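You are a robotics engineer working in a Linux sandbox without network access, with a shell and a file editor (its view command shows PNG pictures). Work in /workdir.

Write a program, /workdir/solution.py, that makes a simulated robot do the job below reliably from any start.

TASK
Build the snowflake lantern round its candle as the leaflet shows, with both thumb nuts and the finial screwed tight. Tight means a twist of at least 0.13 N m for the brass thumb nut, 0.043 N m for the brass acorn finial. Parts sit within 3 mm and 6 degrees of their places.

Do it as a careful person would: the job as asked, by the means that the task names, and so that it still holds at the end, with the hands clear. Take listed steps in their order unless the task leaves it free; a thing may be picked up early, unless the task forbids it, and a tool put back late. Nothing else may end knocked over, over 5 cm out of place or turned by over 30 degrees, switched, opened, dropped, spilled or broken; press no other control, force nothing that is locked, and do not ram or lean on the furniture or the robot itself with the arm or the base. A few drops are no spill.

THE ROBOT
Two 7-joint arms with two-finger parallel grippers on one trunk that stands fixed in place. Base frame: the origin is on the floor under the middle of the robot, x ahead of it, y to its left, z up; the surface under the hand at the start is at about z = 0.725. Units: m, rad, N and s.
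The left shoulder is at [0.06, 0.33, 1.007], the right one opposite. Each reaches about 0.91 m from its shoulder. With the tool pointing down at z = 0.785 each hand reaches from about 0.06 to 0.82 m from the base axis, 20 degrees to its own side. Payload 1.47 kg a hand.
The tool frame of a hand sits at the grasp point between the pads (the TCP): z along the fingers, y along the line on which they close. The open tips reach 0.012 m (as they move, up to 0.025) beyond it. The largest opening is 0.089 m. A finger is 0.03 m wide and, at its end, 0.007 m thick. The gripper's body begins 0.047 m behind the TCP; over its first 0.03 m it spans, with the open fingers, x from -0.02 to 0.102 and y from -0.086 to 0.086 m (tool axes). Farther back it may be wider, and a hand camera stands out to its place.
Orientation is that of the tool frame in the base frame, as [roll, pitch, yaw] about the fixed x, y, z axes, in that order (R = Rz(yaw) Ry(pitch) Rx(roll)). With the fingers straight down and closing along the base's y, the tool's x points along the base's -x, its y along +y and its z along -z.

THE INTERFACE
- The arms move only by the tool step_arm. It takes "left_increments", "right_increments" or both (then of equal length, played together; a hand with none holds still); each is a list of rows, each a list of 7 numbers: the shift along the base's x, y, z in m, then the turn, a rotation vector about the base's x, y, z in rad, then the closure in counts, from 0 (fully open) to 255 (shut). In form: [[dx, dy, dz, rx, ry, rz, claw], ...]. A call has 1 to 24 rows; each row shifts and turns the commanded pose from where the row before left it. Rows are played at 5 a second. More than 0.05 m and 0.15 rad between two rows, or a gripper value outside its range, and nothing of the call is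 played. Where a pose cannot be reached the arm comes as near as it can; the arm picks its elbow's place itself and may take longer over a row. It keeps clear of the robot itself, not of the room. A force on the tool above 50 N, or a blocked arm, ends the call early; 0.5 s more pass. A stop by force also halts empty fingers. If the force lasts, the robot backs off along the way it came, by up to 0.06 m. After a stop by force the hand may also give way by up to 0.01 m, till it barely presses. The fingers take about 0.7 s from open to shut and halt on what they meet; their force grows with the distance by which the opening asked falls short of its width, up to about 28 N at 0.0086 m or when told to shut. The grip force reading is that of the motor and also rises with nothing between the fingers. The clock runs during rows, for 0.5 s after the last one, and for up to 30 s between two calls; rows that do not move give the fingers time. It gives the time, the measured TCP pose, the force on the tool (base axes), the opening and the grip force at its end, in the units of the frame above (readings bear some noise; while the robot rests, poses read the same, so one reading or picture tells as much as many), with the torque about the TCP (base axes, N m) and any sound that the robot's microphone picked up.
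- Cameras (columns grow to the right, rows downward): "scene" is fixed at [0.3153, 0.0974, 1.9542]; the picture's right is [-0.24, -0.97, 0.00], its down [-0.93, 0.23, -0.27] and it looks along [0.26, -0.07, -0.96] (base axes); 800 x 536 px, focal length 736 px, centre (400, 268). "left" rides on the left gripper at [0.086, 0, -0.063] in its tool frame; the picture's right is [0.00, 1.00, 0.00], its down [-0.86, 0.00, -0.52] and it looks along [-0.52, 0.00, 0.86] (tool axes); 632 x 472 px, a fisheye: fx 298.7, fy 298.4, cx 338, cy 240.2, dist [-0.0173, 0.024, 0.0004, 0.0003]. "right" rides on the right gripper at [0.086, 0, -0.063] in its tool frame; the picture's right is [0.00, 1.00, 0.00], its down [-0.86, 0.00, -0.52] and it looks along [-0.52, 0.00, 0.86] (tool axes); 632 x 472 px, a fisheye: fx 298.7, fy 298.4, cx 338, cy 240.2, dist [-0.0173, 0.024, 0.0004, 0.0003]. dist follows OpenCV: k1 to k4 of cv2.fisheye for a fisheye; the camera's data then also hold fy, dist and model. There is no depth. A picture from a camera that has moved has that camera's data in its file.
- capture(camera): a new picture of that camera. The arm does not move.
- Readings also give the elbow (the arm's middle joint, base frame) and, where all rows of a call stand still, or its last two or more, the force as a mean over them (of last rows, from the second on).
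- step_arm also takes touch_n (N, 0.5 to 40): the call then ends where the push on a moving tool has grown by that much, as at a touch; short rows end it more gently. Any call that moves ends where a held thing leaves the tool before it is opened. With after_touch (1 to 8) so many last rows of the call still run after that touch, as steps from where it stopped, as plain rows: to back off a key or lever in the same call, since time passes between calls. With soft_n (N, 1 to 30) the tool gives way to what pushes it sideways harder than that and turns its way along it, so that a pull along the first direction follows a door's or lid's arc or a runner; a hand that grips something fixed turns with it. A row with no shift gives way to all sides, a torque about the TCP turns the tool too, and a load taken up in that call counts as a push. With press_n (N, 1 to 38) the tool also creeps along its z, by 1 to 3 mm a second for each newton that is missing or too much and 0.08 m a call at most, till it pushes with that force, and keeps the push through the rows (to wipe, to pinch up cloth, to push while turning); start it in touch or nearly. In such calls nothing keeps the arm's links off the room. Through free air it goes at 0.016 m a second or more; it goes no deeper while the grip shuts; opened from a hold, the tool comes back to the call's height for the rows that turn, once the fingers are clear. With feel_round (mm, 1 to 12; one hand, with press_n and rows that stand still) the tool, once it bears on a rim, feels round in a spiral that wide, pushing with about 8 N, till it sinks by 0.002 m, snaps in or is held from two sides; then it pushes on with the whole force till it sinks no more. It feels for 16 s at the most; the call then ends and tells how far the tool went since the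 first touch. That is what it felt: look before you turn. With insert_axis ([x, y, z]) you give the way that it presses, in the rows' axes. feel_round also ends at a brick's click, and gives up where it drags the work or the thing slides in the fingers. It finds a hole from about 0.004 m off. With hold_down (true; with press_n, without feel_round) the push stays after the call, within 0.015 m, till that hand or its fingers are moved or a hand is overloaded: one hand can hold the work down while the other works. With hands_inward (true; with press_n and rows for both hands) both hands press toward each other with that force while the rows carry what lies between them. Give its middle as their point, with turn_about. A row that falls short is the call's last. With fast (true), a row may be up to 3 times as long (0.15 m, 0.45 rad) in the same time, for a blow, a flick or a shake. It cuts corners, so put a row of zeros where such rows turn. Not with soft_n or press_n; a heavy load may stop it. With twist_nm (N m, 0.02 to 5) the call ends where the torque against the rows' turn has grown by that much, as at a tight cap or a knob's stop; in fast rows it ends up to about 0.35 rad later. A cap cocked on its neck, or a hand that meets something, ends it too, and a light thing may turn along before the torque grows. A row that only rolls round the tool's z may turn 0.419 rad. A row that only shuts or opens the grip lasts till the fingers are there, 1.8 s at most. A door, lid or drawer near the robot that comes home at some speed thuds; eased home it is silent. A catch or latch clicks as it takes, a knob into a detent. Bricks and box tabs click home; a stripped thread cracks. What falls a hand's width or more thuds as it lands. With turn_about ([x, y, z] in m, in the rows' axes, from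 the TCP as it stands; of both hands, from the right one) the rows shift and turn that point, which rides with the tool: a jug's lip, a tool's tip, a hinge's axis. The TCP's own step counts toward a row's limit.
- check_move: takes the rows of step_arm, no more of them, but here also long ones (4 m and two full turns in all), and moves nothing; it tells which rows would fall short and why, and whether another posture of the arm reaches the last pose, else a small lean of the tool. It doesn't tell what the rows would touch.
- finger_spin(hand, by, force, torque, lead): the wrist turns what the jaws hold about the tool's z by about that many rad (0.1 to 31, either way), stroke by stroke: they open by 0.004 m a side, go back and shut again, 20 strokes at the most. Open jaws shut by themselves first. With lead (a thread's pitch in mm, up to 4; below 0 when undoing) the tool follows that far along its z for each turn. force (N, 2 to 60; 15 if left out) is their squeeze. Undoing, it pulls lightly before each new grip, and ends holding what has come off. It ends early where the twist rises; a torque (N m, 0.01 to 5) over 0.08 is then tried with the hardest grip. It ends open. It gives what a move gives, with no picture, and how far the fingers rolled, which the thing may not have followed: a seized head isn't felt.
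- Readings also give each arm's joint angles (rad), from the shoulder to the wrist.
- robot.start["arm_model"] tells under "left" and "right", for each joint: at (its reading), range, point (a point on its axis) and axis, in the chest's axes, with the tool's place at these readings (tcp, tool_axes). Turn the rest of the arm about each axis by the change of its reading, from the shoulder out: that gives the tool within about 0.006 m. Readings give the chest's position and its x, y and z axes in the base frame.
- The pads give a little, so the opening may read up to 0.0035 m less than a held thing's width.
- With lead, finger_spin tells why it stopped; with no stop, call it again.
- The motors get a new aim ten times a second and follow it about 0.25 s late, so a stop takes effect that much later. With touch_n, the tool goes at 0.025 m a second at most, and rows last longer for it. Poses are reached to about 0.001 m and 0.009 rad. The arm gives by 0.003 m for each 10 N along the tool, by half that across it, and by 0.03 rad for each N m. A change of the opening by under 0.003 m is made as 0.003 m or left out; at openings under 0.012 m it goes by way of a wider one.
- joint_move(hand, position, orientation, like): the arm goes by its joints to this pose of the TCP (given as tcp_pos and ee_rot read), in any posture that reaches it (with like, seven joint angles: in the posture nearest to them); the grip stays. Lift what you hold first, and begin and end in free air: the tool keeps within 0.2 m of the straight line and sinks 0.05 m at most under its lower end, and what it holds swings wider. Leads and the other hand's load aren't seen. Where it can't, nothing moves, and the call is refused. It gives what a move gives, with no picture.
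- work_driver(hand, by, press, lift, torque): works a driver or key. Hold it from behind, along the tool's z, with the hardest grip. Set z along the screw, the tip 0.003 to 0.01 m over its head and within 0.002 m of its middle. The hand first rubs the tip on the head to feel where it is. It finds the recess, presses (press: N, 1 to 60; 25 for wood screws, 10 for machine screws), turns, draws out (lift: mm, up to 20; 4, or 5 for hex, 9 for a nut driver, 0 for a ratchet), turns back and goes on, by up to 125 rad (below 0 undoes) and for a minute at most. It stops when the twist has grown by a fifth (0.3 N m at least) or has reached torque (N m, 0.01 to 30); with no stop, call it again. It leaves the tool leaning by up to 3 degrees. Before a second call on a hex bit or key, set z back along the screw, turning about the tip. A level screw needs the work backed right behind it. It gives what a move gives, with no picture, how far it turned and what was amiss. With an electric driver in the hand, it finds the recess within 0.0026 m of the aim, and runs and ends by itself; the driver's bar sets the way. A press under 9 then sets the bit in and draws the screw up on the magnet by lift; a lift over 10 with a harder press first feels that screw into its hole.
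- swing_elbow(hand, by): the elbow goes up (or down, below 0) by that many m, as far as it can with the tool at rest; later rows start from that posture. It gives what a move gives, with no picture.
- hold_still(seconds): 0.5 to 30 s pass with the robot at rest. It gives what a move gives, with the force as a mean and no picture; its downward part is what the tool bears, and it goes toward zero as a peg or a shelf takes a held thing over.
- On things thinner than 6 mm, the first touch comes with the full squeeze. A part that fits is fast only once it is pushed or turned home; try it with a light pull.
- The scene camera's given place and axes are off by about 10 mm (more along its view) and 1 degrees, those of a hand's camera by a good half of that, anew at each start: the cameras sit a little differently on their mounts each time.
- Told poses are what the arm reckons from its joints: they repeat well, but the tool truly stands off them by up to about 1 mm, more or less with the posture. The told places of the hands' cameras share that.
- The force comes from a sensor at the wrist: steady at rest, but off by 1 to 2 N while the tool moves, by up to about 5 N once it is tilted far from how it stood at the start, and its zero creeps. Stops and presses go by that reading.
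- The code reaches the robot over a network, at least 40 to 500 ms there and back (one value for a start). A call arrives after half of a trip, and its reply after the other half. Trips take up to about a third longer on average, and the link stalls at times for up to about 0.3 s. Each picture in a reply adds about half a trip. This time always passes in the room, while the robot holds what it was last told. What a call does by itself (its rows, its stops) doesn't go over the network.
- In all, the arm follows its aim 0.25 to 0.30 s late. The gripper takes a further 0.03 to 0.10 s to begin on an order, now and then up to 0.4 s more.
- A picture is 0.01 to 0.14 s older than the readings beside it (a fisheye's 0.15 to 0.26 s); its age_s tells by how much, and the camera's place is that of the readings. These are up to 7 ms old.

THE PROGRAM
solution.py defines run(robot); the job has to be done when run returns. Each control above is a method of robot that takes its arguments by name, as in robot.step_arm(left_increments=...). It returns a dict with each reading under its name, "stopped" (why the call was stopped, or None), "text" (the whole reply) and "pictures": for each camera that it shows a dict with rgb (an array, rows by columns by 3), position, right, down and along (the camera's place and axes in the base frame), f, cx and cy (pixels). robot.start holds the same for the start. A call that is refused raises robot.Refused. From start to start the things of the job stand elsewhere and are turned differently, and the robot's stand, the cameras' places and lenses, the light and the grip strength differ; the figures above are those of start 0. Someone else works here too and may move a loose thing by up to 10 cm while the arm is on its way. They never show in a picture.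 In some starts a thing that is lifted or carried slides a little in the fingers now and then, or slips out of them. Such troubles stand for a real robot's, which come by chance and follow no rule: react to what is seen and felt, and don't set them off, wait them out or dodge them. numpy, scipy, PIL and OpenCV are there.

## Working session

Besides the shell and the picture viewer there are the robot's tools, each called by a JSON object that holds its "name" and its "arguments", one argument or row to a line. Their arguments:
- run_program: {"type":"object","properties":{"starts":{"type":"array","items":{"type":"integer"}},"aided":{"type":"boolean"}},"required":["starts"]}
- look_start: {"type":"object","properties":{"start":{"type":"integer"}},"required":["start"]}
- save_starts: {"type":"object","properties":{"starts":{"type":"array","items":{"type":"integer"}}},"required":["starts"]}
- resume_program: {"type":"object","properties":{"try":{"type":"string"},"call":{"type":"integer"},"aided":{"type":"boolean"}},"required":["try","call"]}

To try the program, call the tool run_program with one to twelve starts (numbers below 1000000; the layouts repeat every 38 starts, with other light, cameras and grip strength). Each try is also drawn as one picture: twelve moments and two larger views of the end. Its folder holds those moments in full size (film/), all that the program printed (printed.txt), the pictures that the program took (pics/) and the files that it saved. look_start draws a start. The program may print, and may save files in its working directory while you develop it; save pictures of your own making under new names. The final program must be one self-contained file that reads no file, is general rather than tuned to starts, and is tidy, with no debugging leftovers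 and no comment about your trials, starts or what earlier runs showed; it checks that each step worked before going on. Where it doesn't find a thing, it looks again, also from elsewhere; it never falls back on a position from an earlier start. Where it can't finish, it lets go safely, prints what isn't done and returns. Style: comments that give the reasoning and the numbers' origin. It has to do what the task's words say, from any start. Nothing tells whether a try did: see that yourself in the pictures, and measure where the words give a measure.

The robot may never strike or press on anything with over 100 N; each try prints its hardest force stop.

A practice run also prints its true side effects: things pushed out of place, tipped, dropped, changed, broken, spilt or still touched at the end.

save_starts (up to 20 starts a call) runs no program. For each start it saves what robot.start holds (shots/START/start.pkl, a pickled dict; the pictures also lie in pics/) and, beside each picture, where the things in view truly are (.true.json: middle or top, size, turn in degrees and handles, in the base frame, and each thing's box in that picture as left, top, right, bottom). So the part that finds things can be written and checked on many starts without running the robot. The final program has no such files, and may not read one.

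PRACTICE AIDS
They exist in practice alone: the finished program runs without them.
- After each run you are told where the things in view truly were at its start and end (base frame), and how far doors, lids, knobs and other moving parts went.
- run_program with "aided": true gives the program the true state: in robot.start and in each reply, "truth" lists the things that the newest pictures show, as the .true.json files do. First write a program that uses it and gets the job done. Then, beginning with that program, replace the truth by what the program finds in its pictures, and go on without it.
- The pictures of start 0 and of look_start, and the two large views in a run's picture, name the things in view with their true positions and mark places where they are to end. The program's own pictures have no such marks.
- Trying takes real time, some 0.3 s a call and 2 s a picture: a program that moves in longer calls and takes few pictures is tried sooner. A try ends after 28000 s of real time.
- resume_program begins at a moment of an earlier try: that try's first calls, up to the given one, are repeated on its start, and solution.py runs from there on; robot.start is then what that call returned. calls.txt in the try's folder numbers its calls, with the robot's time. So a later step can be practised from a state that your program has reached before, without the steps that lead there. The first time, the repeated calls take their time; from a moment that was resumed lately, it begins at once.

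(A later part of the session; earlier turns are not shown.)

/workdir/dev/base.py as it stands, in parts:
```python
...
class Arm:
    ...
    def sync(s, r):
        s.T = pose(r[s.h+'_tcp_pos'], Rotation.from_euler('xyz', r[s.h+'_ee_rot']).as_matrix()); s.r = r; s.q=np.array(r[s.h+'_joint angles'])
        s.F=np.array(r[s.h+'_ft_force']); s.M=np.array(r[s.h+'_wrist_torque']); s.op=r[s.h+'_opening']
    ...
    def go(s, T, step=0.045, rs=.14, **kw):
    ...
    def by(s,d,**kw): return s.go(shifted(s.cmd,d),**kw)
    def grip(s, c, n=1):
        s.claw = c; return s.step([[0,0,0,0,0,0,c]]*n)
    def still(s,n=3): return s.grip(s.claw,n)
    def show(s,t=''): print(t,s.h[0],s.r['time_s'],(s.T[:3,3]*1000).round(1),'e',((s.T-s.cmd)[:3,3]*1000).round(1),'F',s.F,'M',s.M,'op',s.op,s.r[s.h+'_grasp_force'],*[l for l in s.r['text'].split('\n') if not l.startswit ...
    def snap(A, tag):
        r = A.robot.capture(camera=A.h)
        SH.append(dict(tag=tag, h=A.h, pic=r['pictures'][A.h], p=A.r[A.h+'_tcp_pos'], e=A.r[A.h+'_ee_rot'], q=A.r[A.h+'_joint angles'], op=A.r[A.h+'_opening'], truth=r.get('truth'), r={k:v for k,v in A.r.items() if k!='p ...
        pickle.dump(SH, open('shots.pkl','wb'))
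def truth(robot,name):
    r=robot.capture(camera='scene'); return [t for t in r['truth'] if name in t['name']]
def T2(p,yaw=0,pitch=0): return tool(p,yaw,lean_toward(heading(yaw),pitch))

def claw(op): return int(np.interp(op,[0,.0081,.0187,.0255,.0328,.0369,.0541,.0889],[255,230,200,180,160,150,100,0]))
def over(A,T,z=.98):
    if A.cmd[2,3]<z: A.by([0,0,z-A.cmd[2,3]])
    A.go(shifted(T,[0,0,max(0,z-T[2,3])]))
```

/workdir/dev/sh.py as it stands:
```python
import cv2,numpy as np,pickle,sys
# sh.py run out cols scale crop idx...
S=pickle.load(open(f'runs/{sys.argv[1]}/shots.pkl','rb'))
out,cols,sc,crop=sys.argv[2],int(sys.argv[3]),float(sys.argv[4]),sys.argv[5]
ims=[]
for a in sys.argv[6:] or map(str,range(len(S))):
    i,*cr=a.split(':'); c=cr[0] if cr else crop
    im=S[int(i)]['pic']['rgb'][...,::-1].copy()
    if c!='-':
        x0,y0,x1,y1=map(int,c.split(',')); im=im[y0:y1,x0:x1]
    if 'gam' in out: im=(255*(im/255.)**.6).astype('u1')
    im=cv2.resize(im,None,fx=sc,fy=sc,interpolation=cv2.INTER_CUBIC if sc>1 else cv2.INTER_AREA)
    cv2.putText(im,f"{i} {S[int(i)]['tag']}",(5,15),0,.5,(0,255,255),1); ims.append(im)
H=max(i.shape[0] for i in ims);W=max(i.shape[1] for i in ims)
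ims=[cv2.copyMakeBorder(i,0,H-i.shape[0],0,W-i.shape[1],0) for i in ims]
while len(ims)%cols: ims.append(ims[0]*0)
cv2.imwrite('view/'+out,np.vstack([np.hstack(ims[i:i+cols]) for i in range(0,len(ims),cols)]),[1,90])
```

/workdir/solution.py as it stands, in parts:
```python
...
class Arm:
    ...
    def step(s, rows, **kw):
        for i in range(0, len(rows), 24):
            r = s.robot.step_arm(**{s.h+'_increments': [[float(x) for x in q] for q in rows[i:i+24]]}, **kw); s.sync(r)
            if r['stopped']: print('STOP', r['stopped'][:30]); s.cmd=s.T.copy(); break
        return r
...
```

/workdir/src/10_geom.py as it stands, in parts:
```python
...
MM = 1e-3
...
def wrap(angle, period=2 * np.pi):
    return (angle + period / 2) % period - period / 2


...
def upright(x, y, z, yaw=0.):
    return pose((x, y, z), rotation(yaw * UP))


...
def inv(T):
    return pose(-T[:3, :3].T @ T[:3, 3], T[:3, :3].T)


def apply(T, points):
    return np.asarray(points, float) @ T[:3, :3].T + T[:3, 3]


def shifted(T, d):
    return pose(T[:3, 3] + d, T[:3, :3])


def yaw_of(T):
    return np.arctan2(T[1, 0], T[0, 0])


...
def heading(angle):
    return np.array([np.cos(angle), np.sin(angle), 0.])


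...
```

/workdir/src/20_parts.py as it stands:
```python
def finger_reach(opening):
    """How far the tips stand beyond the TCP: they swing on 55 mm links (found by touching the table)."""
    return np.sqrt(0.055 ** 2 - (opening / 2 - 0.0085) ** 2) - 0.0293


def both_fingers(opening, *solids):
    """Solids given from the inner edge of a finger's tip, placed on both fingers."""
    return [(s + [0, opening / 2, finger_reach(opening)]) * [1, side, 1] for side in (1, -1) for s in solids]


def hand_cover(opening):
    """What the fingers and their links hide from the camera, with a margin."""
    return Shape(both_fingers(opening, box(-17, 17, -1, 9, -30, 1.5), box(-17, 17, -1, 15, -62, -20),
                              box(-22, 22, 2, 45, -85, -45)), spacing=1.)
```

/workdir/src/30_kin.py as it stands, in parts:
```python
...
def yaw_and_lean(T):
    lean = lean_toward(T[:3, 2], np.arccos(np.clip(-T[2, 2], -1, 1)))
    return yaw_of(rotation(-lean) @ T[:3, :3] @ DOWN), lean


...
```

```bash
cd /workdir; tail -3 runs/010_start27/calls.txt; cat dev/base.py > solution.py; cat >> solution.py <<'E'
F=upright(.4615,.0007,.725,np.radians(-155.2)); FY=yaw_of(F)
def run(robot):
    A = Arm(robot,'right'); L = Arm(robot,'left')
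    for k,(x,y) in [(3,(.712,.1827))]:
        L.grip(160); T=T2([x,y,.86],-np.pi/2); L.go(T2([.62,.18,.98],-np.pi/2)); L.go(shifted(T,[0,0,.04])); L.go(T,step=.01,touch_n=5); L.still(); L.grip(255); L.still(); L.show('grip')
        L.by([0,0,.04],step=.01); L.by([-.08,0,.14]); L.still(); L.show('up')
        a=FY+k*np.pi/2; c=F[:3,3]+.056*heading(a)
        yw=min((a+np.pi/2,a-np.pi/2),key=lambda y:abs(wrap(y+2.0)))
        T=T2(c+[0,0,.146+.129+.004],yw); over(L,T,1.04); L.go(T); L.still(); L.snap('low')
        r=L.by([0,0,-.025],step=.001,touch_n=3); L.still(); L.show('in')
        if r['stopped']: return
        r=L.by([0,0,-.112],step=.005,touch_n=4); L.still(); L.show('down'); L.snap('down')
        L.grip(200); L.still(); L.by([0,0,.06]); L.snap('left')
    over(L,T2([.4,.4,1.0],-1.57))
    R=upright(.707,-.404,.725,np.radians(75))
    G=T2([0,.0555,.0245+.002],0); G=min([R@upright(0,0,0,k*np.pi/2)@G for k in range(4)],key=lambda T:T[0,3])
    if abs(wrap(yaw_and_lean(G)[0]+1.57))>1.57: G=G@upright(0,0,0,np.pi)
    A.grip(claw(.05)); over(A,G,.9); A.go(shifted(G,[0,0,.02])); A.go(G,step=.005,touch_n=5); A.still(); A.snap('r0'); A.grip(255); A.still(); A.show('rim'); A.snap('r1')
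    H=inv(A.T)@R
    A.by([0,0,.03],step=.01); A.still(); A.show('lifted'); A.snap('r2'); print(truth(robot,'rim'))
    T=min([F@upright(0,0,.175,k*np.pi)@inv(H) for k in (0,1)],key=lambda T:abs(wrap(yaw_and_lean(T)[0]+1.57)))
    over(A,T,.96); A.go(T); A.still(); A.snap('r3'); print(truth(robot,'rim'))
    r=A.by([0,0,-.035],step=.001,touch_n=4); A.still(); A.show('rim down'); A.snap('r4')
    if A.T[2,3]>.725+.146+.0265+.003: return
    A.grip(claw(.045)); A.still(); A.by([0,0,.06]); A.snap('r5'); print(truth(robot,'rim'))
    for (x,y),sg,yw in (((.383,-.138),1,-1.57),((.708,-.049),-1,-1.0)):
        T=T2([x,y,.725+.0254+.003],yw); over(A,T2([.5,-.2,.95],yw),.95); A.go(shifted(T,[0,0,.05])); A.go(T,step=.01,touch_n=5); A.still(); A.grip(255); A.still(); A.show('nut'); A.snap('n0')
        A.by([0,0,.05]); over(A,T2([.5,-.2,.95],yw),.95)
        T=T2(apply(F,[sg*.056,sg*.056,.17+.0284+.004]),-1.57); over(A,T,.95); A.go(T); A.still(); A.snap('n1')
        A.by([0,0,-.015],step=.001,touch_n=3); A.still(); A.show('nut on'); A.snap('n2')
        for i in range(3):
            r=robot.finger_spin(hand='right',by=25,lead=1.0,torque=.2); A.sync(r); A.cmd=A.T.copy(); A.claw=claw(A.op); A.show('spin'); print(r['stopped']); A.snap('n3'); print(truth(robot,'nut'),truth(robot,'frame'))
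            if 'tight' in r['text'] or 'twist' in r['text']: break
        A.by([0,0,.05])
E
```

```text
171 312.7 s capture
172 314.0 s step_arm
173 315.4 s step_arm
```

{"name": "resume_program", "arguments": {
  "try": "010_start27",
  "call": 172,
  "aided": true
}}

```text
start 27: the program ran to its end; ended at 494 s after 92 calls; force stops 0; side effects: none; picture: runs/011_start27/film.png
truly, at the start (base frame, m): red lantern frame middle [0.462, 0.001, 0.81], turned -155.0 degrees; cream church candle middle [0.648, -0.204, 0.772], turned 117.0 degrees; snowflake pane middle [0.574, 0.183, 0.793], turned -90.0 degrees; snowflake pane middle [0.622, 0.183, 0.793], turned -90.0 degrees; snowflake pane middle [0.666, 0.182, 0.793], turned -90.0 degrees; snowflake pane middle [0.714, 0.182, 0.793], turned -90.0 degrees; red top rim middle [0.707, -0.404, 0.731], turned 75.0 degrees; green lantern roof middle [0.69, 0.341, 0.761], turned -1.0 degrees; brass thumb nut middle [0.708, -0.049, 0.732], turned 71.0 degrees; brass thumb nut middle [0.383, -0.138, 0.732], turned 155.0 degrees; brass acorn finial middle [0.424, 0.154, 0.737], turned -165.0 degrees
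truly, at the end (base frame, m): red lantern frame middle [0.461, -0.004, 0.81], turned -154.0 degrees; cream church candle middle [0.461, -0.005, 0.785], turned 118.0 degrees; snowflake pane middle [0.411, -0.029, 0.807], turned -64.0 degrees; snowflake pane middle [0.486, -0.055, 0.807], turned -154.0 degrees; snowflake pane middle [0.511, 0.02, 0.807], turned -64.0 degrees; snowflake pane middle [0.436, 0.046, 0.807], turned -154.0 degrees; red top rim middle [0.461, -0.003, 0.877], turned 26.0 degrees; green lantern roof middle [0.69, 0.341, 0.761], turned -1.0 degrees; brass thumb nut middle [0.708, -0.048, 0.732], turned 71.0 degrees; brass thumb nut middle [0.427, -0.03, 0.755], turned -156.0 degrees; brass acorn finial middle [0.424, 0.154, 0.737], turned -165.0 degrees; snowflake lantern leaflet middle [0.885, -0.04, 0.858], turned -91.0 degrees; pane holder middle [0.64, 0.183, 0.739], turned -90.0 degrees
], 'yaw': 25.0, 'tilt': 0, 'foot_top_z': [0.871, 0.883]}]
nut r 409.3 [ 382.2 -139.   753.7] e [-0.8 -1.   0.3] F [-0.8  0.2  0.1] M [-0.04 -0.12  0.  ] op 0.0208 27.4
STOP stopped in row 7 (right hand):
nut on r 421.7 [433.3 -73.8 923.9] e [0. 0. 0.] F [-0.9  0.1 -0.3] M [-0.01 -0.12  0.  ] op 0.0208 28.7
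spin r 442.8 [435.4 -75.6 922.9] e [0. 0. 0.] F [-0.7  0.2 -0.3] M [ 0.   -0.11  0.  ] op 0.0143 27.9 fingers rolled: 3.665 strokes: 2 stopped: the grip shut on nothing
the grip shut on nothing
[{'name': 'brass thumb nut', 'centre': [0.708, -0.049, 0.732], 'size': [0.021, 0.021, 0.014], 'yaw': 71.0, 'tilt': 0, 'foot_top_z': [0.725, 0.739]}, {'name': 'brass thumb nut', 'centre': [0.432, -0.083, 0.894], 'size': [0.021, 0.021, 0.014], 'yaw': 58.0, 'tilt': 85, 'foot_top_z': [0.88, 0.907]}] [{'name': 'red lantern frame', 'centre': [0.458, 0.0, 0.81], 'size': [0.148, 0.148, 0.17], 'yaw': -159.0, 'tilt': 0, 'foot_top_z': [0.725, 0.895]}]
spin r 474.0 [429.4 -76.3 923.3] e [0. 0. 0.] F [-0.9  0.1 -0.3] M [-0.01 -0.13 -0.01] op 0.0 22.7 fingers rolled: 6.283 strokes: 3 stopped: the grip shut on nothing
the grip shut on nothing
[{'name': 'brass thumb nut', 'centre': [0.708, -0.049, 0.732], 'size': [0.021, 0.021, 0.014], 'yaw': 71.0, 'tilt': 0, 'foot_top_z': [0.725, 0.739]}, {'name': 'brass thumb nut', 'centre': [0.427, -0.03, 0.755], 'size': [0.021, 0.021, 0.014], 'yaw': -156.0, 'tilt': 90, 'foot_top_z': [0.74, 0.77]}] [{'name': 'red lantern frame', 'centre': [0.461, -0.004, 0.81], 'size': [0.148, 0.148, 0.17], 'yaw': -154.0, 'tilt': 0, 'foot_top_z': [0.725, 0.895]}]
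spin r 477.4 [429.4 -76.3 923.3] e [0. 0. 0.] F [-0.7  0.1 -0.2] M [-0.01 -0.11  0.  ] op 0.0 22.5 fingers rolled: 0.0 strokes: 0 stopped: the jaws are shut, and hold nothing
the jaws are shut, and hold nothing
[{'name': 'brass thumb nut', 'centre': [0.708, -0.049, 0.732], 'size': [0.021, 0.021, 0.014], 'yaw': 71.0, 'tilt': 0, 'foot_top_z': [0.725, 0.739]}, {'name': 'brass thumb nut', 'centre': [0.427, -0.03, 0.755], 'size': [0.021, 0.021, 0.014], 'yaw': -156.0, 'tilt': 90, 'foot_top_z': [0.74, 0.77]}] [{'name': 'red lantern frame', 'centre': [0.461, -0.004, 0.81], 'size': [0.148, 0.148, 0.17], 'yaw': -154.0, 'tilt': 0, 'foot_top_z': [0.725, 0.895]}]
STOP stopped in row 6 (right hand):
nut r 492.5 [707.9 -48.6 763.3] e [-0.4  0.7  0.1] F [ 0.3 -0.1  2.4] M [-0.04 -0.17 -0.01] op 0.0 22.0
NO WAY [ 0.7083 -0.0493  0.95  ] (np.float64(-0.9995942462442508), array([-0.00254356,  0.00025853,  0.        ]))
```

```bash
cd /workdir; cut -c1-330 runs/011_start27/printed.txt | head -20; python dev/sh.py 011_start27 a.jpg 4 0.75 - 3 4 5 6 7 8 9 10 11 12 13 14; grep -n finger runs/011_start27/calls.txt
```

```text
grip l 326.7 [712.6 182.2 860.1] e [ 0.6 -0.5  0.1] F [ 0.9 -0.2  0.4] M [ 0.05 -0.17 -0.06] op 0.0029 25.4
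up l 331.6 [ 632.3  182.8 1039.8] e [ 0.3  0.1 -0.2] F [ 0.2 -0.3 -1.2] M [ 0.03  0.02 -0.01] op 0.0029 24.9
in l 345.2 [438.4  51.5 978. ] e [ 0.4 -0.  -1. ] F [ 0.  -0.2 -0.6] M [0.02 0.01 0.  ] op 0.0029 25.2
STOP stopped in row 23 (left hand):
down l 352.0 [438.3  51.2 873.8] e [0. 0. 0.] F [ 0.  -0.4  0.3] M [0.13 0.   0.  ] op 0.0029 25.1
rim r 371.6 [ 653.6 -389.1  752. ] e [0.2 0.5 0.5] F [-1.  0.  0.] M [ 0.02 -0.16 -0.02] op 0.0307 27.9
lifted r 374.9 [ 653.2 -389.7  782.1] e [-0.2 -0.1  0.6] F [-0.7  0.2 -1.2] M [ 0.   -0.05  0.  ] op 0.0307 27.5
[{'name': 'red top rim', 'centre': [0.706, -0.405, 0.761], 'size': [0.142, 0.142, 0.012], 'yaw': 75.0, 'tilt': 0, 'foot_top_z': [0.755, 0.767]}]
[{'name': 'red top rim', 'centre': [0.462, 0.001, 0.906], 'size': [0.142, 0.142, 0.012], 'yaw': 25.0, 'tilt': 0, 'foot_top_z': [0.9, 0.912]}]
STOP stopped in row 9 (right hand):
rim down r 393.2 [439.4  51.9 898.1] e [0. 0. 0.] F [-0.4  0.2 -0.3] M [ 0.04 -0.11 -0.01] op 0.0307 27.7
[{'name': 'red top rim', 'centre': [0.462, 0.001, 0.877], 'size': [0.142, 0.142, 0.012], 'yaw': 25.0, 'tilt': 0, 'foot_top_z': [0.871, 0.883]}]
nut r 409.3 [ 382.2 -139.   753.7] e [-0.8 -1.   0.3] F [-0.8  0.2  0.1] M [-0.04 -0.12  0.  ] op 0.0208 27.4
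STOP stopped in row 7 (right hand):
nut on r 421.7 [433.3 -73.8 923.9] e [0. 0. 0.] F [-0.9  0.1 -0.3] M [-0.01 -0.12  0.  ] op 0.0208 28.7
spin r 442.8 [435.4 -75.6 922.9] e [0. 0. 0.] F [-0.7  0.2 -0.3] M [ 0.   -0.11  0.  ] op 0.0143 27.9 fingers rolled: 3.665 strokes: 2 stopped: the grip shut on nothing
the grip shut on nothing
[{'name': 'brass thumb nut', 'centre': [0.708, -0.049, 0.732], 'size': [0.021, 0.021, 0.014], 'yaw': 71.0, 'tilt': 0, 'foot_top_z': [0.725, 0.739]}, {'name': 'brass thumb nut', 'centre': [0.432, -0.083, 0.894], 'size': [0.021, 0.021, 0.014], 'yaw': 58.0, 'tilt': 85, 'foot_top_z': [0.88, 0.907]}] [{'name': 'red lantern frame', 'c
spin r 474.0 [429.4 -76.3 923.3] e [0. 0. 0.] F [-0.9  0.1 -0.3] M [-0.01 -0.13 -0.01] op 0.0 22.7 fingers rolled: 6.283 strokes: 3 stopped: the grip shut on nothing
the grip shut on nothing
244:244 442.8 s finger_spin
248:248 474.0 s finger_spin
252:252 477.4 s finger_spin
```

View /workdir/view/a.jpg

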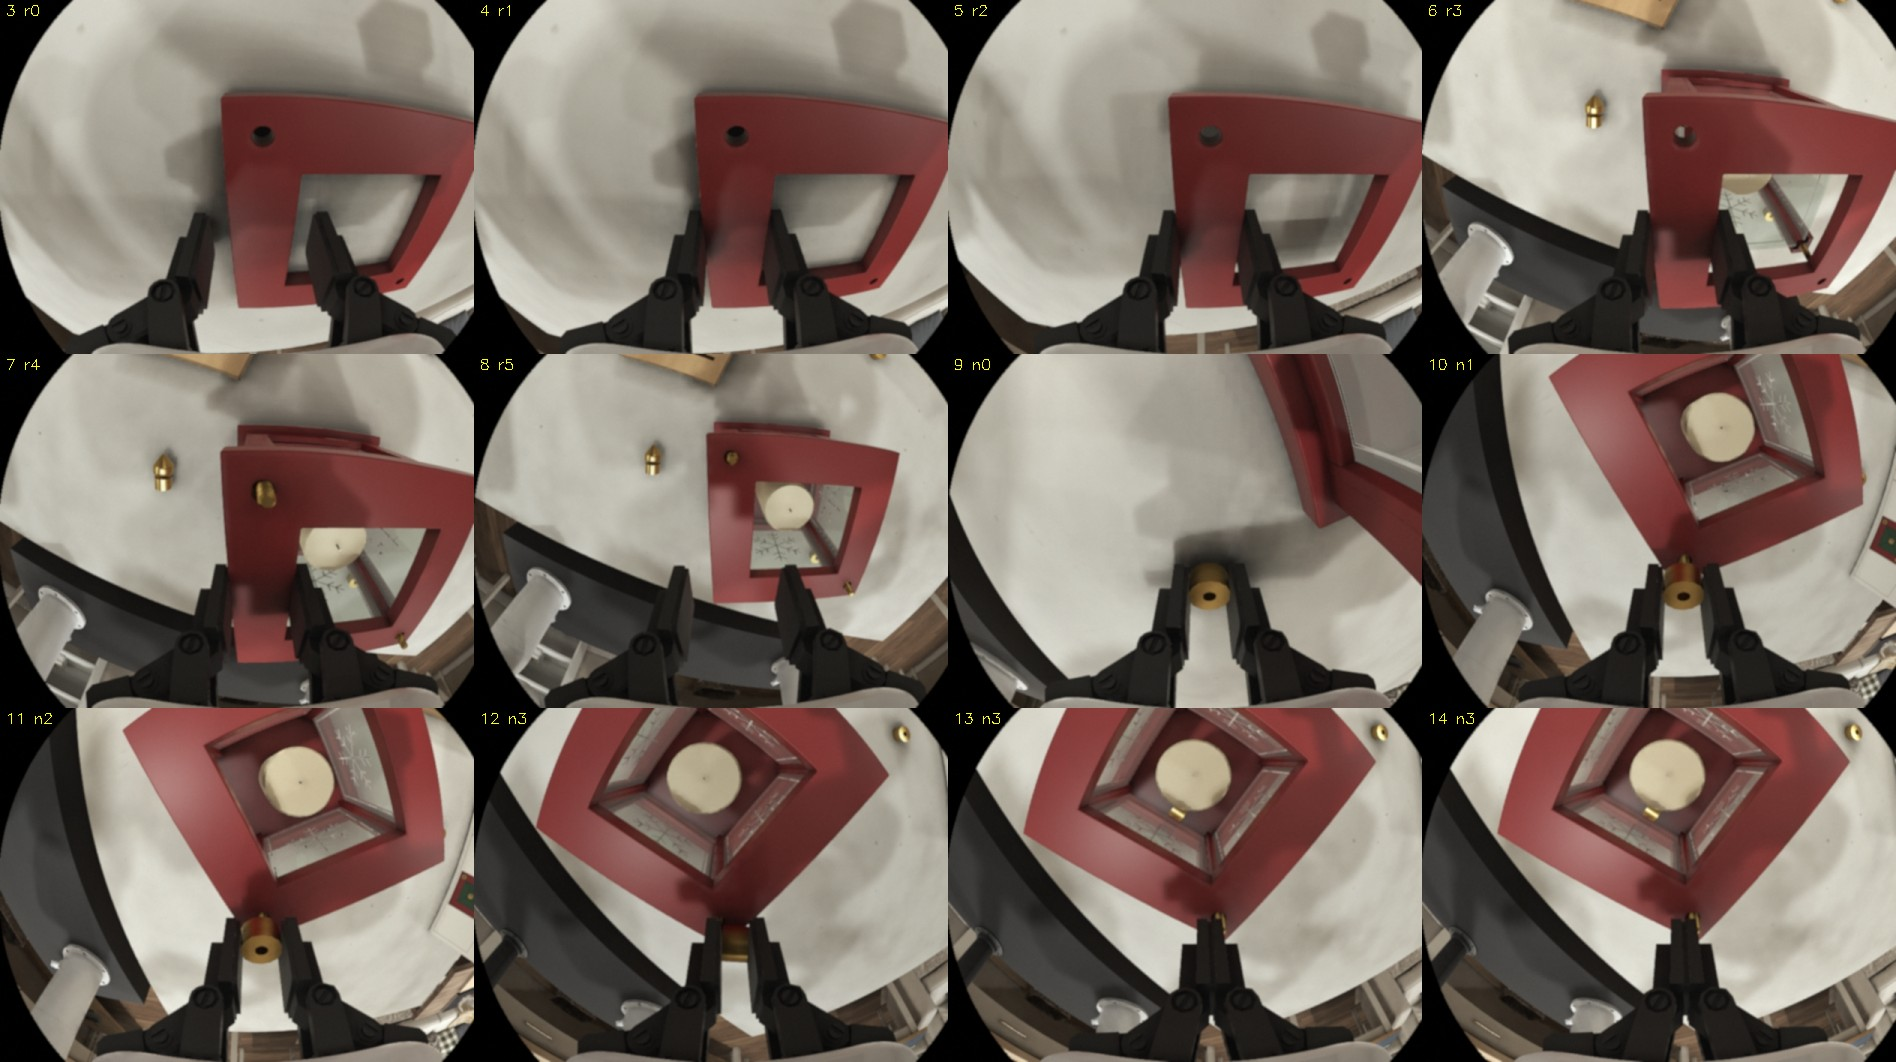

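```bash
cd /workdir; sed -n 234,245p runs/011_start27/calls.txt; cat dev/base.py > solution.py; cat >> solution.py <<'E'
F=upright(.4615,.0007,.725,np.radians(-155.2)); FY=yaw_of(F)
def run(robot):
    A = Arm(robot,'right'); L = Arm(robot,'left')
    A.still(); A.show('start'); A.snap('s')
    T=T2(apply(F,[.056,.056,.17+.0284+.003]),-1.57)
    for dx in (-1,0,1,2,3):
        for dy in (-1,0,1,2,3):
            A.go(shifted(T,[dx*MM,dy*MM,0])); A.still()
            rows=[[0,0,-.001,0,0,0,255]]*14
            r=robot.step_arm(right_increments=rows,touch_n=3); A.sync(r); A.cmd=A.T.copy(); A.still(); print(dx,dy,((A.T-T)[:3,3]*1e3).round(1),A.F,A.M); 
            if A.T[2,3]<.9225: A.snap('in')
            A.go(shifted(A.cmd,[0,0,T[2,3]-A.cmd[2,3]]))
    print(truth(robot,'nut'),truth(robot,'frame'))
E
```

```text
234 410.9 s step_arm
235 412.4 s step_arm
236 414.0 s step_arm
237 415.6 s step_arm
238 416.5 s step_arm
239 417.9 s step_arm
240 418.1 s capture
241 420.4 s step_arm
242 421.7 s step_arm
243 422.0 s capture
244 442.8 s finger_spin
245 443.1 s capture
```

{"name": "resume_program", "arguments": {
  "try": "011_start27",
  "call": 239,
  "aided": true
}}

```text
start 27: the program ran to its end; ended at 585 s after 130 calls; force stops 0; side effects: lantern nut1 is still touched; picture: runs/012_start27/film.png
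truly, at the start (base frame, m): red lantern frame middle [0.462, 0.001, 0.81], turned -155.0 degrees; cream church candle middle [0.648, -0.204, 0.772], turned 117.0 degrees; snowflake pane middle [0.574, 0.183, 0.793], turned -90.0 degrees; snowflake pane middle [0.622, 0.183, 0.793], turned -90.0 degrees; snowflake pane middle [0.666, 0.182, 0.793], turned -90.0 degrees; snowflake pane middle [0.714, 0.182, 0.793], turned -90.0 degrees; red top rim middle [0.707, -0.404, 0.731], turned 75.0 degrees; green lantern roof middle [0.69, 0.341, 0.761], turned -1.0 degrees; brass thumb nut middle [0.708, -0.049, 0.732], turned 71.0 degrees; brass thumb nut middle [0.383, -0.138, 0.732], turned 155.0 degrees; brass acorn finial middle [0.424, 0.154, 0.737], turned -165.0 degrees
truly, at the end (base frame, m): red lantern frame middle [0.46, -0.004, 0.81], turned -155.0 degrees; cream church candle middle [0.46, -0.005, 0.785], turned 117.0 degrees; snowflake pane middle [0.409, -0.027, 0.807], turned -65.0 degrees; snowflake pane middle [0.484, -0.055, 0.807], turned -155.0 degrees; snowflake pane middle [0.511, 0.02, 0.807], turned -65.0 degrees; snowflake pane middle [0.437, 0.047, 0.807], turned -155.0 degrees; red top rim middle [0.461, -0.004, 0.877], turned 25.0 degrees; green lantern roof middle [0.69, 0.341, 0.761], turned -1.0 degrees; brass thumb nut middle [0.708, -0.049, 0.732], turned 71.0 degrees; brass thumb nut middle [0.437, -0.07, 0.905], turned 157.0 degrees; brass acorn finial middle [0.424, 0.154, 0.737], turned -165.0 degrees; pane holder middle [0.64, 0.183, 0.739], turned -90.0 degrees
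start r 419.3 [433.1 -74.  927.5] e [0. 0. 0.] F [-0.8  0.3 -0.6] M [-0.03 -0.12  0.01] op 0.0208 28.3
-1 -1 [-1.3 -1.1 -2.6] [-0.9  0.1 -0.2] [-0.02 -0.11 -0.01]
-1 0 [-0.5  0.3 -2.7] [-1.   0.1 -0.1] [-0.02 -0.13  0.  ]
-1 1 [-1.2  0.9 -2.7] [-0.8  0.  -0.2] [ 0.   -0.12  0.  ]
-1 2 [-0.7  2.3 -2.6] [-0.9  0.   0. ] [-0.01 -0.13  0.  ]
-1 3 [-1.2  2.9 -2.6] [-0.8  0.  -0.1] [ 0.01 -0.12  0.  ]
0 -1 [-0.1 -1.6 -8.7] [-0.8  0.1 -0.1] [-0.02 -0.11  0.  ]
0 0 [ 0.3  0.4 -2.7] [-0.6  0.3  0.5] [-0.01 -0.13 -0.01]
0 1 [ 0.1  0.7 -2.4] [-0.9  0.   0. ] [ 0.   -0.12  0.  ]
0 2 [-0.1  2.  -2.8] [-1.   0.2 -0.2] [-0.02 -0.14  0.  ]
0 3 [-0.6  3.3 -2.8] [-0.9  0.1 -0.2] [-0.03 -0.12  0.  ]
1 -1 [ 1.3 -1.7 -2.6] [-0.9  0.2 -0.2] [-0.02 -0.14  0.  ]
1 0 [ 0.3 -0.1 -2.8] [-1.2  0.2 -0.2] [-0.02 -0.15  0.  ]
1 1 [ 1.4  1.2 -2.6] [-1.   0.2 -0.2] [-0.01 -0.14 -0.01]
1 2 [ 0.8  2.1 -2.7] [-1.1  0.1 -0.3] [-0.03 -0.17  0.  ]
1 3 [ 1.3  2.8 -2.9] [-1.   0.2  0. ] [-0.03 -0.16  0.  ]
2 -1 [ 2.2 -1.3 -2.8] [-1.   0.1 -0.1] [-0.03 -0.15 -0.01]
2 0 [ 1.9  0.6 -2.8] [-1.   0.1 -0.4] [-0.02 -0.15  0.  ]
2 1 [ 2.   0.5 -2.7] [-1.   0.3 -0.2] [-0.04 -0.15  0.  ]
2 2 [ 1.9  2.1 -2.9] [-0.9  0.2 -0.2] [-0.03 -0.14  0.  ]
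2 3 [ 2.3  3.6 -2.9] [-0.9  0.2 -0.3] [-0.04 -0.14  0.  ]
3 -1 [ 3.1 -1.3 -2.9] [-1.   0.2 -0.2] [-0.03 -0.16  0.  ]
3 0 [ 2.9  0.  -2.9] [-0.9  0.1 -0.2] [-0.01 -0.14  0.  ]
3 1 [ 3.   0.8 -2.7] [-0.8  0.1 -0.2] [-0.02 -0.13 -0.01]
3 2 [ 3.2  2.6 -2.9] [-1.1  0.1 -0.2] [ 0.   -0.18  0.  ]
3 3 [ 2.7  2.9 -2.9] [-0.8  0.  -0.3] [ 0.   -0.13 -0.02]
[{'name': 'brass thumb nut', 'centre': [0.708, -0.049, 0.732], 'size': [0.021, 0.021, 0.014], 'yaw': 71.0, 'tilt': 0, 'foot_top_z': [0.725, 0.739]}, {'name': 'brass thumb nut', 'centre': [0.437, -0.07, 0.905], 'size': [0.021, 0.021, 0.014], 'yaw': 157.0, 'tilt': 3, 'foot_top_z': [0.897, 0.912]}] [{'name': 'red lantern frame', 'centre': [0.46, -0.004, 0.81], 'size': [0.148, 0.148, 0.17], 'yaw': -155.0, 'tilt': 0, 'foot_top_z': [0.725, 0.895]}]
```

```bash
cd /workdir; cat dev/base.py > solution.py; cat >> solution.py <<'E'
F=upright(.4615,.0007,.725,np.radians(-155.2)); FY=yaw_of(F)
def tr(robot): print([(t['name'][-5:],t['centre'],t['yaw'],t['tilt']) for t in truth(robot,'') if t['name'][-3:] in ('nut','ame')])
def run(robot):
    A = Arm(robot,'right'); L = Arm(robot,'left')
    T=T2(apply(F,[.056,.056,.17+.0284+.003]),-1.57)
    A.go(shifted(T,[.001,.0005,0])); A.still()
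    A.by([0,0,-.014],step=.001,touch_n=3); A.show('touch'); tr(robot)
    r=robot.step_arm(right_increments=[[0,0,0,0,0,0,255]]*5,press_n=5,feel_round=3); A.sync(r); A.cmd=A.T.copy(); A.show('feel'); tr(robot); A.snap('felt')
    A.still(); A.show('still')
    for i in range(3):
        r=robot.finger_spin(hand='right',by=25,lead=1.0,torque=.2); A.sync(r); A.cmd=A.T.copy(); A.claw=claw(A.op); A.show('spin'); A.snap('n3'); tr(robot)
        if r['stopped']: break
    A.by([0,0,.05]); A.still(); A.snap('up')
E
```

```text
(no output)
```

{"name": "resume_program", "arguments": {
  "try": "011_start27",
  "call": 239,
  "aided": true
}}

```text
start 27: the program ran to its end; ended at 569 s after 17 calls; force stops 0; side effects: none; picture: runs/013_start27/film.png
truly, at the start (base frame, m): red lantern frame middle [0.462, 0.001, 0.81], turned -155.0 degrees; cream church candle middle [0.648, -0.204, 0.772], turned 117.0 degrees; snowflake pane middle [0.574, 0.183, 0.793], turned -90.0 degrees; snowflake pane middle [0.622, 0.183, 0.793], turned -90.0 degrees; snowflake pane middle [0.666, 0.182, 0.793], turned -90.0 degrees; snowflake pane middle [0.714, 0.182, 0.793], turned -90.0 degrees; red top rim middle [0.707, -0.404, 0.731], turned 75.0 degrees; green lantern roof middle [0.69, 0.341, 0.761], turned -1.0 degrees; brass thumb nut middle [0.708, -0.049, 0.732], turned 71.0 degrees; brass thumb nut middle [0.383, -0.138, 0.732], turned 155.0 degrees; brass acorn finial middle [0.424, 0.154, 0.737], turned -165.0 degrees
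truly, at the end (base frame, m): red lantern frame middle [0.461, -0.001, 0.81], turned -156.0 degrees; cream church candle middle [0.46, -0.002, 0.785], turned 117.0 degrees; snowflake pane middle [0.409, -0.025, 0.807], turned -66.0 degrees; snowflake pane middle [0.483, -0.052, 0.807], turned -156.0 degrees; snowflake pane middle [0.511, 0.022, 0.807], turned -66.0 degrees; snowflake pane middle [0.437, 0.049, 0.807], turned -155.0 degrees; red top rim middle [0.461, -0.001, 0.877], turned 25.0 degrees; green lantern roof middle [0.69, 0.341, 0.761], turned -1.0 degrees; brass thumb nut middle [0.708, -0.049, 0.732], turned 71.0 degrees; brass thumb nut middle [0.433, -0.076, 0.89], turned 134.0 degrees; brass acorn finial middle [0.424, 0.154, 0.737], turned -165.0 degrees; pane holder middle [0.64, 0.183, 0.739], turned -90.0 degrees
STOP stopped in row 6 (right hand):
touch r 422.2 [435.1 -73.1 923.6] e [0. 0. 0.] F [-0.7  0.2 -0.1] M [-0.01 -0.13  0.  ] op 0.0208 27.7 stopped in row 6 (right hand): the force on the tool changed by as much as was asked; the commanded pose now lies on the row's line, as far along as the tool got
[('frame', [0.462, 0.001, 0.81], -155.0, 0), ('b nut', [0.708, -0.049, 0.732], 71.0, 0), ('b nut', [0.435, -0.072, 0.902], 155.0, 0)]
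feel r 426.4 [433.2 -75.  917.7] e [0. 0. 0.] F [-0.6  0.3  0.3] M [-0.01 -0.11 -0.03] op 0.0208 28.2 the right tool went since the first touch: [-0.0019, -0.002, -0.006] stopped in row 5 (right hand): it sank and bears again, or is held from two sides; the commanded pose is now the measured one
[('frame', [0.461, 0.0, 0.81], -156.0, 0), ('b nut', [0.708, -0.049, 0.732], 71.0, 0), ('b nut', [0.433, -0.074, 0.896], 156.0, 0)]
still r 428.6 [433.2 -75.  917.7] e [0. 0. 0.] F [-0.5  0.3 -0.2] M [-0.01 -0.11 -0.02] op 0.0208 27.7
spin r 488.7 [433.4 -74.9 914.3] e [0. 0. 0.] F [-1.   0.1 -0.3] M [-0.02 -0.15 -0.01] op 0.032 0.0 fingers rolled: 19.373 strokes: 7
[('frame', [0.461, 0.0, 0.81], -156.0, 0), ('b nut', [0.708, -0.049, 0.732], 71.0, 0), ('b nut', [0.433, -0.075, 0.893], 125.0, 0)]
spin r 565.1 [433.1 -75.7 910.4] e [0. 0. 0.] F [-0.9  0.2 -0.2] M [-0.01 -0.15  0.  ] op 0.0317 0.1 fingers rolled: 17.977 strokes: 8 stopped: the twist at the wrist rose to the torque asked for
[('frame', [0.461, -0.001, 0.81], -156.0, 0), ('b nut', [0.708, -0.049, 0.732], 71.0, 0), ('b nut', [0.433, -0.076, 0.89], 134.0, 0)]
```

```bash
cd /workdir; cat dev/base.py > solution.py; cat >> solution.py <<'E'
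F=upright(.461,-.001,.725,np.radians(-155.5)); FY=yaw_of(F)
def tr(robot,w=('nut','ame')): print([(t['name'][-5:],t['centre'],t['yaw'],t['tilt']) for t in truth(robot,'') if t['name'][-3:] in w])
def feel(robot,A,**kw):
    r=robot.step_arm(**{A.h+'_increments':[[0,0,0,0,0,0,255]]*5},**kw); A.sync(r); A.cmd=A.T.copy(); A.show('feel')
def spin(robot,A,**kw):
    r=robot.finger_spin(hand=A.h,**kw); A.sync(r); A.cmd=A.T.copy(); A.claw=claw(A.op); A.show('spin'); return r
def run(robot):
    A = Arm(robot,'right'); L = Arm(robot,'left')
    A.grip(claw(.05)); yw=-1.0
    T=T2([.708,-.049,.725+.0254+.003],yw); over(A,T2([.5,-.2,.95],yw),.95); A.go(shifted(T,[0,0,.05])); A.go(T,step=.01,touch_n=5); A.still(); A.grip(255); A.still(); A.show('nut')
    A.by([0,0,.05]); A.go(T2([.6,-.1,.95],yw))
    T=T2(apply(F,[-.056,-.056,.17+.0284+.004]),-1.57); over(A,T,.95); A.go(T); A.still()
    A.by([0,0,-.015],step=.001,touch_n=3); A.show('nut on')
    if A.T[2,3]>.921: feel(robot,A,press_n=5,feel_round=3)
    for i in range(3):
        if spin(robot,A,by=31,lead=1.0,torque=.2)['stopped']: break
    tr(robot); A.by([0,0,.06]); A.go(T2([.36,-.4,1.0],-1.57))
    L.grip(claw(.06)); T=T2([.69,.341,.725+.040+.0245],np.radians(-91)); L.go(shifted(T,[0,0,.15]));  L.go(shifted(T,[0,0,.03])); L.go(T,step=.01,touch_n=5); L.still(); L.snap('roof0'); L.grip(255); L.still(); L.show('roof'); L.snap('roof1')
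    L.by([0,0,.2]); T=T2(apply(F,[0,0,.158+.0645+.004]),FY); over(L,T,.99); L.go(T); L.still(); L.snap('roof2')
    L.by([0,0,-.02],step=.001,touch_n=4); L.still(); L.show('roof in'); L.snap('roof3'); L.grip(claw(.055)); L.still(); L.by([0,0,.06]); tr(robot,('oof','ame'))
    # finial: tip heading 15 deg
    h=np.radians(15); c=np.array([.424,.154,.737])
    for yw in (h,): 
        G=T2(c,h+np.pi,.55); G=shifted(G,-.012*G[:3,2]+[0,0,.002])
        over(L,G,1.0); L.go(shifted(G,[0,0,.03])); L.go(G,step=.005,touch_n=4); L.still(); L.show('at'); L.snap('f0')
        L.grip(255); L.still(); L.show('fin'); L.snap('f1')
        L.by([0,0,.08]); L.still(); L.snap('f2'); tr(robot,('ial',))
E
```

```text
(no output)
```

{"name": "resume_program", "arguments": {
  "try": "013_start27",
  "call": 256,
  "aided": true
}}

```text
start 27: the program ran to its end; ended at 787 s after 52 calls; force stops 0; side effects: lantern finial is still touched; picture: runs/014_start27/film.png
truly, at the start (base frame, m): red lantern frame middle [0.462, 0.001, 0.81], turned -155.0 degrees; cream church candle middle [0.648, -0.204, 0.772], turned 117.0 degrees; snowflake pane middle [0.574, 0.183, 0.793], turned -90.0 degrees; snowflake pane middle [0.622, 0.183, 0.793], turned -90.0 degrees; snowflake pane middle [0.666, 0.182, 0.793], turned -90.0 degrees; snowflake pane middle [0.714, 0.182, 0.793], turned -90.0 degrees; red top rim middle [0.707, -0.404, 0.731], turned 75.0 degrees; green lantern roof middle [0.69, 0.341, 0.761], turned -1.0 degrees; brass thumb nut middle [0.708, -0.049, 0.732], turned 71.0 degrees; brass thumb nut middle [0.383, -0.138, 0.732], turned 155.0 degrees; brass acorn finial middle [0.424, 0.154, 0.737], turned -165.0 degrees
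truly, at the end (base frame, m): red lantern frame middle [0.461, 0.0, 0.81], turned -155.0 degrees; cream church candle middle [0.461, 0.0, 0.785], turned 117.0 degrees; snowflake pane middle [0.409, -0.023, 0.807], turned -65.0 degrees; snowflake pane middle [0.484, -0.05, 0.807], turned -155.0 degrees; snowflake pane middle [0.511, 0.024, 0.807], turned -65.0 degrees; snowflake pane middle [0.437, 0.051, 0.807], turned -155.0 degrees; red top rim middle [0.461, 0.001, 0.877], turned 25.0 degrees; green lantern roof middle [0.461, 0.001, 0.911], turned -65.0 degrees; brass thumb nut middle [0.488, 0.075, 0.89], turned 20.0 degrees; brass thumb nut middle [0.434, -0.074, 0.89], turned 135.0 degrees; brass acorn finial middle [0.423, 0.153, 0.814], turned 177.0 degrees; pane holder middle [0.64, 0.183, 0.739], turned -90.0 degrees
nut r 586.2 [707.9 -49.7 754.3] e [-0.1 -0.7  0.9] F [-0.7  0.  -0.4] M [-0.01 -0.12  0.  ] op 0.0208 27.7
STOP stopped in row 15 (right hand)
nut on r 598.9 [488.3  72.7 918.2] e [0. 0. 0.] F [-0.9 -0.1  0.1] M [ 0.03 -0.16  0.01] op 0.0208 27.8 stopped in row 15 (right hand): the force on the tool changed by as much as was asked; the commanded pose now lies on the row's line, as far along as the tool got
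spin r 659.0 [488.8  73.7 916.8] e [0. 0. 0.] F [-0.7  0.  -0.2] M [ 0.   -0.13  0.  ] op 0.0317 0.0 fingers rolled: 19.373 strokes: 7
spin r 734.7 [488.6  74.4 913.7] e [0. 0. 0.] F [-0.7  0.  -0.2] M [ 0.01 -0.11 -0.01] op 0.0317 0.0 fingers rolled: 17.994 strokes: 8 stopped: the twist at the wrist rose to the torque asked for
[('frame', [0.461, 0.0, 0.81], -155.0, 0), ('b nut', [0.488, 0.075, 0.89], 20.0, 0), ('b nut', [0.434, -0.074, 0.89], 135.0, 0)]
roof l 754.1 [689.8 341.  789.6] e [-0.2  0.   0.1] F [ 0.1 -0.7  0.2] M [ 0.1  -0.02 -0.01] op 0.0359 28.2
STOP stopped in row 11 (left hand):
roof in l 767.5 [ 4.606e+02 -8.000e-01  9.446e+02] e [-0.5 -0.7  0.6] F [ 1.1  0.9 -1. ] M [ 0.07 -0.13  0.05] op 0.0359 28.4
[('frame', [0.461, 0.0, 0.81], -155.0, 0), (' roof', [0.461, 0.001, 0.911], -65.0, 0)]
STOP stopped in row 7 (left hand): 
at l 779.7 [429.5 155.  751.9] e [-0.1 -0.1  0. ] F [ 0.1 -0.3  0.5] M [ 0.02 -0.04 -0.03] op 0.0551 0.3
fin l 782.8 [431.2 155.3 754.7] e [1.6 0.2 2.8] F [0.2 0.4 7.5] M [ 0.05 -0.06 -0.02] op 0.0229 28.4
[('inial', [0.423, 0.153, 0.814], 177.0, 85)]
```

```bash
cd /workdir; python - <<'E'
s=open('solution.py').read()
s=s[:s.index('def run')]+'''def run(robot):
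    A = Arm(robot,'right'); L = Arm(robot,'left')
    T=T2([.35,.3,.83],-1.57,-np.radians(53.8)); L.go(T2([.35,.3,.83],np.radians(195),.55)); L.go(T); L.still(); L.snap('s0'); tr(robot,('ial',))
    L.by([0,0,-.055]); L.by([0,0,-.04],step=.002,touch_n=3); L.still(); L.show('down'); tr(robot,('ial',)); L.snap('s1')
    L.grip(claw(.04)); L.still(); L.by(-.06*L.cmd[:3,2],step=.01); L.still(); tr(robot,('ial',))
    c=truth(robot,'finial')[0]['centre']
    L.by([0,0,.05]); L.grip(claw(.05)); T=T2([c[0],c[1],.725+.0254+.012],-1.57); L.go(shifted(T,[0,0,.06])); L.go(T,step=.01,touch_n=4); L.still(); L.snap('g0'); L.grip(255); L.still(); L.show('grip'); L.snap('g1')
    T=T2([.461,.001,.947+.0374+.004],-1.57); over(L,T,1.02); L.go(T); L.still(); L.snap('g2')
    L.by([0,0,-.018],step=.001,touch_n=3); L.show('on'); tr(robot,('ial','oof'))
    if L.T[2,3]>.982: feel(robot,L,press_n=5,feel_round=3)
    tr(robot,('ial','oof'))
    for i in range(3):
        r=spin(robot,L,by=31,lead=1.0,torque=.07); tr(robot,('ial','oof'))
        if r['stopped']: break
    L.snap('done'); L.by([0,0,.06]); L.still(); L.snap('up')
'''
open('solution.py','w').write(s)
E
```

```text
(no output)
```

{"name": "resume_program", "arguments": {
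  "try": "014_start27",
  "call": 308,
  "aided": true
}}

```text
start 27: the program ran to its end; ended at 796 s after 6 calls; force stops 0; side effects: lantern finial is still touched; picture: runs/015_start27/film.png
truly, at the start (base frame, m): red lantern frame middle [0.462, 0.001, 0.81], turned -155.0 degrees; cream church candle middle [0.648, -0.204, 0.772], turned 117.0 degrees; snowflake pane middle [0.574, 0.183, 0.793], turned -90.0 degrees; snowflake pane middle [0.622, 0.183, 0.793], turned -90.0 degrees; snowflake pane middle [0.666, 0.182, 0.793], turned -90.0 degrees; snowflake pane middle [0.714, 0.182, 0.793], turned -90.0 degrees; red top rim middle [0.707, -0.404, 0.731], turned 75.0 degrees; green lantern roof middle [0.69, 0.341, 0.761], turned -1.0 degrees; brass thumb nut middle [0.708, -0.049, 0.732], turned 71.0 degrees; brass thumb nut middle [0.383, -0.138, 0.732], turned 155.0 degrees; brass acorn finial middle [0.424, 0.154, 0.737], turned -165.0 degrees
truly, at the end (base frame, m): red lantern frame middle [0.461, 0.0, 0.81], turned -155.0 degrees; snowflake pane middle [0.437, 0.051, 0.807], turned -155.0 degrees; red top rim middle [0.461, 0.001, 0.877], turned 25.0 degrees; green lantern roof middle [0.461, 0.001, 0.911], turned -65.0 degrees; brass thumb nut middle [0.488, 0.075, 0.89], turned 20.0 degrees; brass thumb nut middle [0.434, -0.074, 0.89], turned 135.0 degrees; brass acorn finial middle [0.349, 0.317, 0.766], turned -92.0 degrees; pane holder middle [0.64, 0.183, 0.739], turned -90.0 degrees
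[('inial', [0.349, 0.317, 0.822], -92.0, 1)]
NO WAY [0.35  0.3   0.735] (np.float64(-1.57), array([ 9.38986840e-01,  7.47740539e-04, -0.00000000e+00]))
```

```bash
cd /workdir; python - <<'E'
s=open('solution.py').read()
s=s.replace("L.by([0,0,-.055]); L.by([0,0,-.04],step=.002,touch_n=3)","L.go(T2([.40,.3,.775],-2.0,-np.radians(53.8))); print(L.q); L.by([0,0,-.03],step=.002,touch_n=3)")
open('solution.py','w').write(s)
E
```

```text
(no output)
```

{"name": "resume_program", "arguments": {
  "try": "014_start27",
  "call": 308,
  "aided": true
}}

```text
start 27: the program ran to its end; ended at 982 s after 42 calls; force stops 0; side effects: none; picture: runs/016_start27/film.png
truly, at the start (base frame, m): red lantern frame middle [0.462, 0.001, 0.81], turned -155.0 degrees; cream church candle middle [0.648, -0.204, 0.772], turned 117.0 degrees; snowflake pane middle [0.574, 0.183, 0.793], turned -90.0 degrees; snowflake pane middle [0.622, 0.183, 0.793], turned -90.0 degrees; snowflake pane middle [0.666, 0.182, 0.793], turned -90.0 degrees; snowflake pane middle [0.714, 0.182, 0.793], turned -90.0 degrees; red top rim middle [0.707, -0.404, 0.731], turned 75.0 degrees; green lantern roof middle [0.69, 0.341, 0.761], turned -1.0 degrees; brass thumb nut middle [0.708, -0.049, 0.732], turned 71.0 degrees; brass thumb nut middle [0.383, -0.138, 0.732], turned 155.0 degrees; brass acorn finial middle [0.424, 0.154, 0.737], turned -165.0 degrees
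truly, at the end (base frame, m): red lantern frame middle [0.461, 0.0, 0.81], turned -155.0 degrees; snowflake pane middle [0.437, 0.051, 0.807], turned -155.0 degrees; red top rim middle [0.461, 0.001, 0.877], turned 25.0 degrees; green lantern roof middle [0.461, 0.001, 0.911], turned -64.0 degrees; brass thumb nut middle [0.488, 0.075, 0.89], turned 20.0 degrees; brass thumb nut middle [0.434, -0.074, 0.89], turned 135.0 degrees; brass acorn finial middle [0.461, 0.001, 0.955], turned -110.0 degrees; pane holder middle [0.64, 0.183, 0.739], turned -90.0 degrees
[('inial', [0.349, 0.316, 0.822], -92.0, 1)]
[-0.143  0.305  0.719  2.59  -1.332  1.189  2.834]
STOP stopped in row 14 (left hand):
down l 801.5 [399.  300.4 752.7] e [0. 0. 0.] F [-0.2 -0.2  0.4] M [-0.01 -0.01 -0.02] op 0.0229 27.4
[('inial', [0.406, 0.316, 0.744], -116.0, 1)]
[('inial', [0.406, 0.315, 0.744], -116.0, 0)]
grip l 821.8 [406.6 314.1 761.9] e [ 0.6 -0.9 -0.5] F [-0.3 -0.3  0.5] M [ 0.03 -0.05 -0.01] op 0.0229 28.2
STOP stopped in row 8 (left hand): 
on l 833.2 [ 4.621e+02 -8.000e-01  9.834e+02] e [0. 0. 0.] F [-0.7  0.   0. ] M [ 0.02 -0.01 -0.01] op 0.0229 28.0 stopped in row 8 (left hand): the force on the tool changed by as much as was asked; the commanded pose now lies on the row's line, as far along as the tool got
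[(' roof', [0.461, 0.001, 0.911], -65.0, 0), ('inial', [0.462, 0.001, 0.965], -116.0, 0)]
feel l 841.4 [4.594e+02 6.000e-01 9.802e+02] e [0. 0. 0.] F [ 2.4 -1.3 -0.2] M [ 0.04 -0.08 -0.02] op 0.0229 27.9 the left tool went since the first touch: [-0.003, 0.0016, -0.0032] stopped in row 5 (left hand): it sank and bears again, or is held from two sides; the commanded pose is now the measured one
[(' roof', [0.46, 0.001, 0.912], -65.0, 1), ('inial', [0.459, 0.002, 0.962], -116.0, 1)]
spin l 903.5 [4.607e+02 4.000e-01 9.781e+02] e [0. 0. 0.] F [-0.1 -0.3 -0.1] M [ 0.02 -0.02 -0.01] op 0.0343 0.2 fingers rolled: 21.118 strokes: 7
[(' roof', [0.46, 0.001, 0.911], -65.0, 0), ('inial', [0.46, 0.001, 0.958], 112.0, 0)]
spin l 978.0 [461.6   1.7 975.2] e [0. 0. 0.] F [ 0.3 -0.5  0.1] M [ 0.05  0.03 -0.01] op 0.0343 0.1 fingers rolled: 16.284 strokes: 8 stopped: the twist at the wrist rose to the torque asked for
[(' roof', [0.461, 0.001, 0.911], -64.0, 0), ('inial', [0.461, 0.001, 0.955], -110.0, 0)]
```

```bash
cd /workdir; python - <<'E'
s=open('solution.py').read()
s=s[:s.index('def run')]+'''def ramp(robot,L,sign,n,d):
    out=[]; L.still(6); m0=L.M[2]
    for i in range(n):
        r=L.step([[0,0,0,0,0,-sign*d,255]]+[[0,0,0,0,0,0,255]]*4); L.cmd=L.cmd@upright(0,0,0,sign*d)
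        extra=[l for l in r['text'].split('\\n') if not l.startswith(('left_','right_','chest','time','right j','left j'))]
        out.append('%.2f'%(L.M[2]-m0)+''.join(extra))
        if i%4==3: out.append(str([t['yaw'] for t in truth(robot,'') if t['name'][-3:] in ('nut','ame','ial','oof')]))
    print(' '.join(out))
def run(robot):
    A = Arm(robot,'right'); L = Arm(robot,'left')
    L.claw=claw(.04); L.go(T2([.461,.001,.9752],-1.2)); L.grip(255); L.still(); L.show('g')
    print([t['name'] for t in truth(robot,'')])
    ramp(robot,L,1,20,.03)
    L.grip(claw(.04)); L.by([0,0,.05])
    L.go(T2([.488,.075,.96],-1.2)); L.go(T2([.488,.075,.912],-1.2),step=.01,touch_n=4); L.grip(255); L.still(); L.show('g')
    ramp(robot,L,1,20,.03)
'''
open('solution.py','w').write(s)
E
```

```text
(no output)
```

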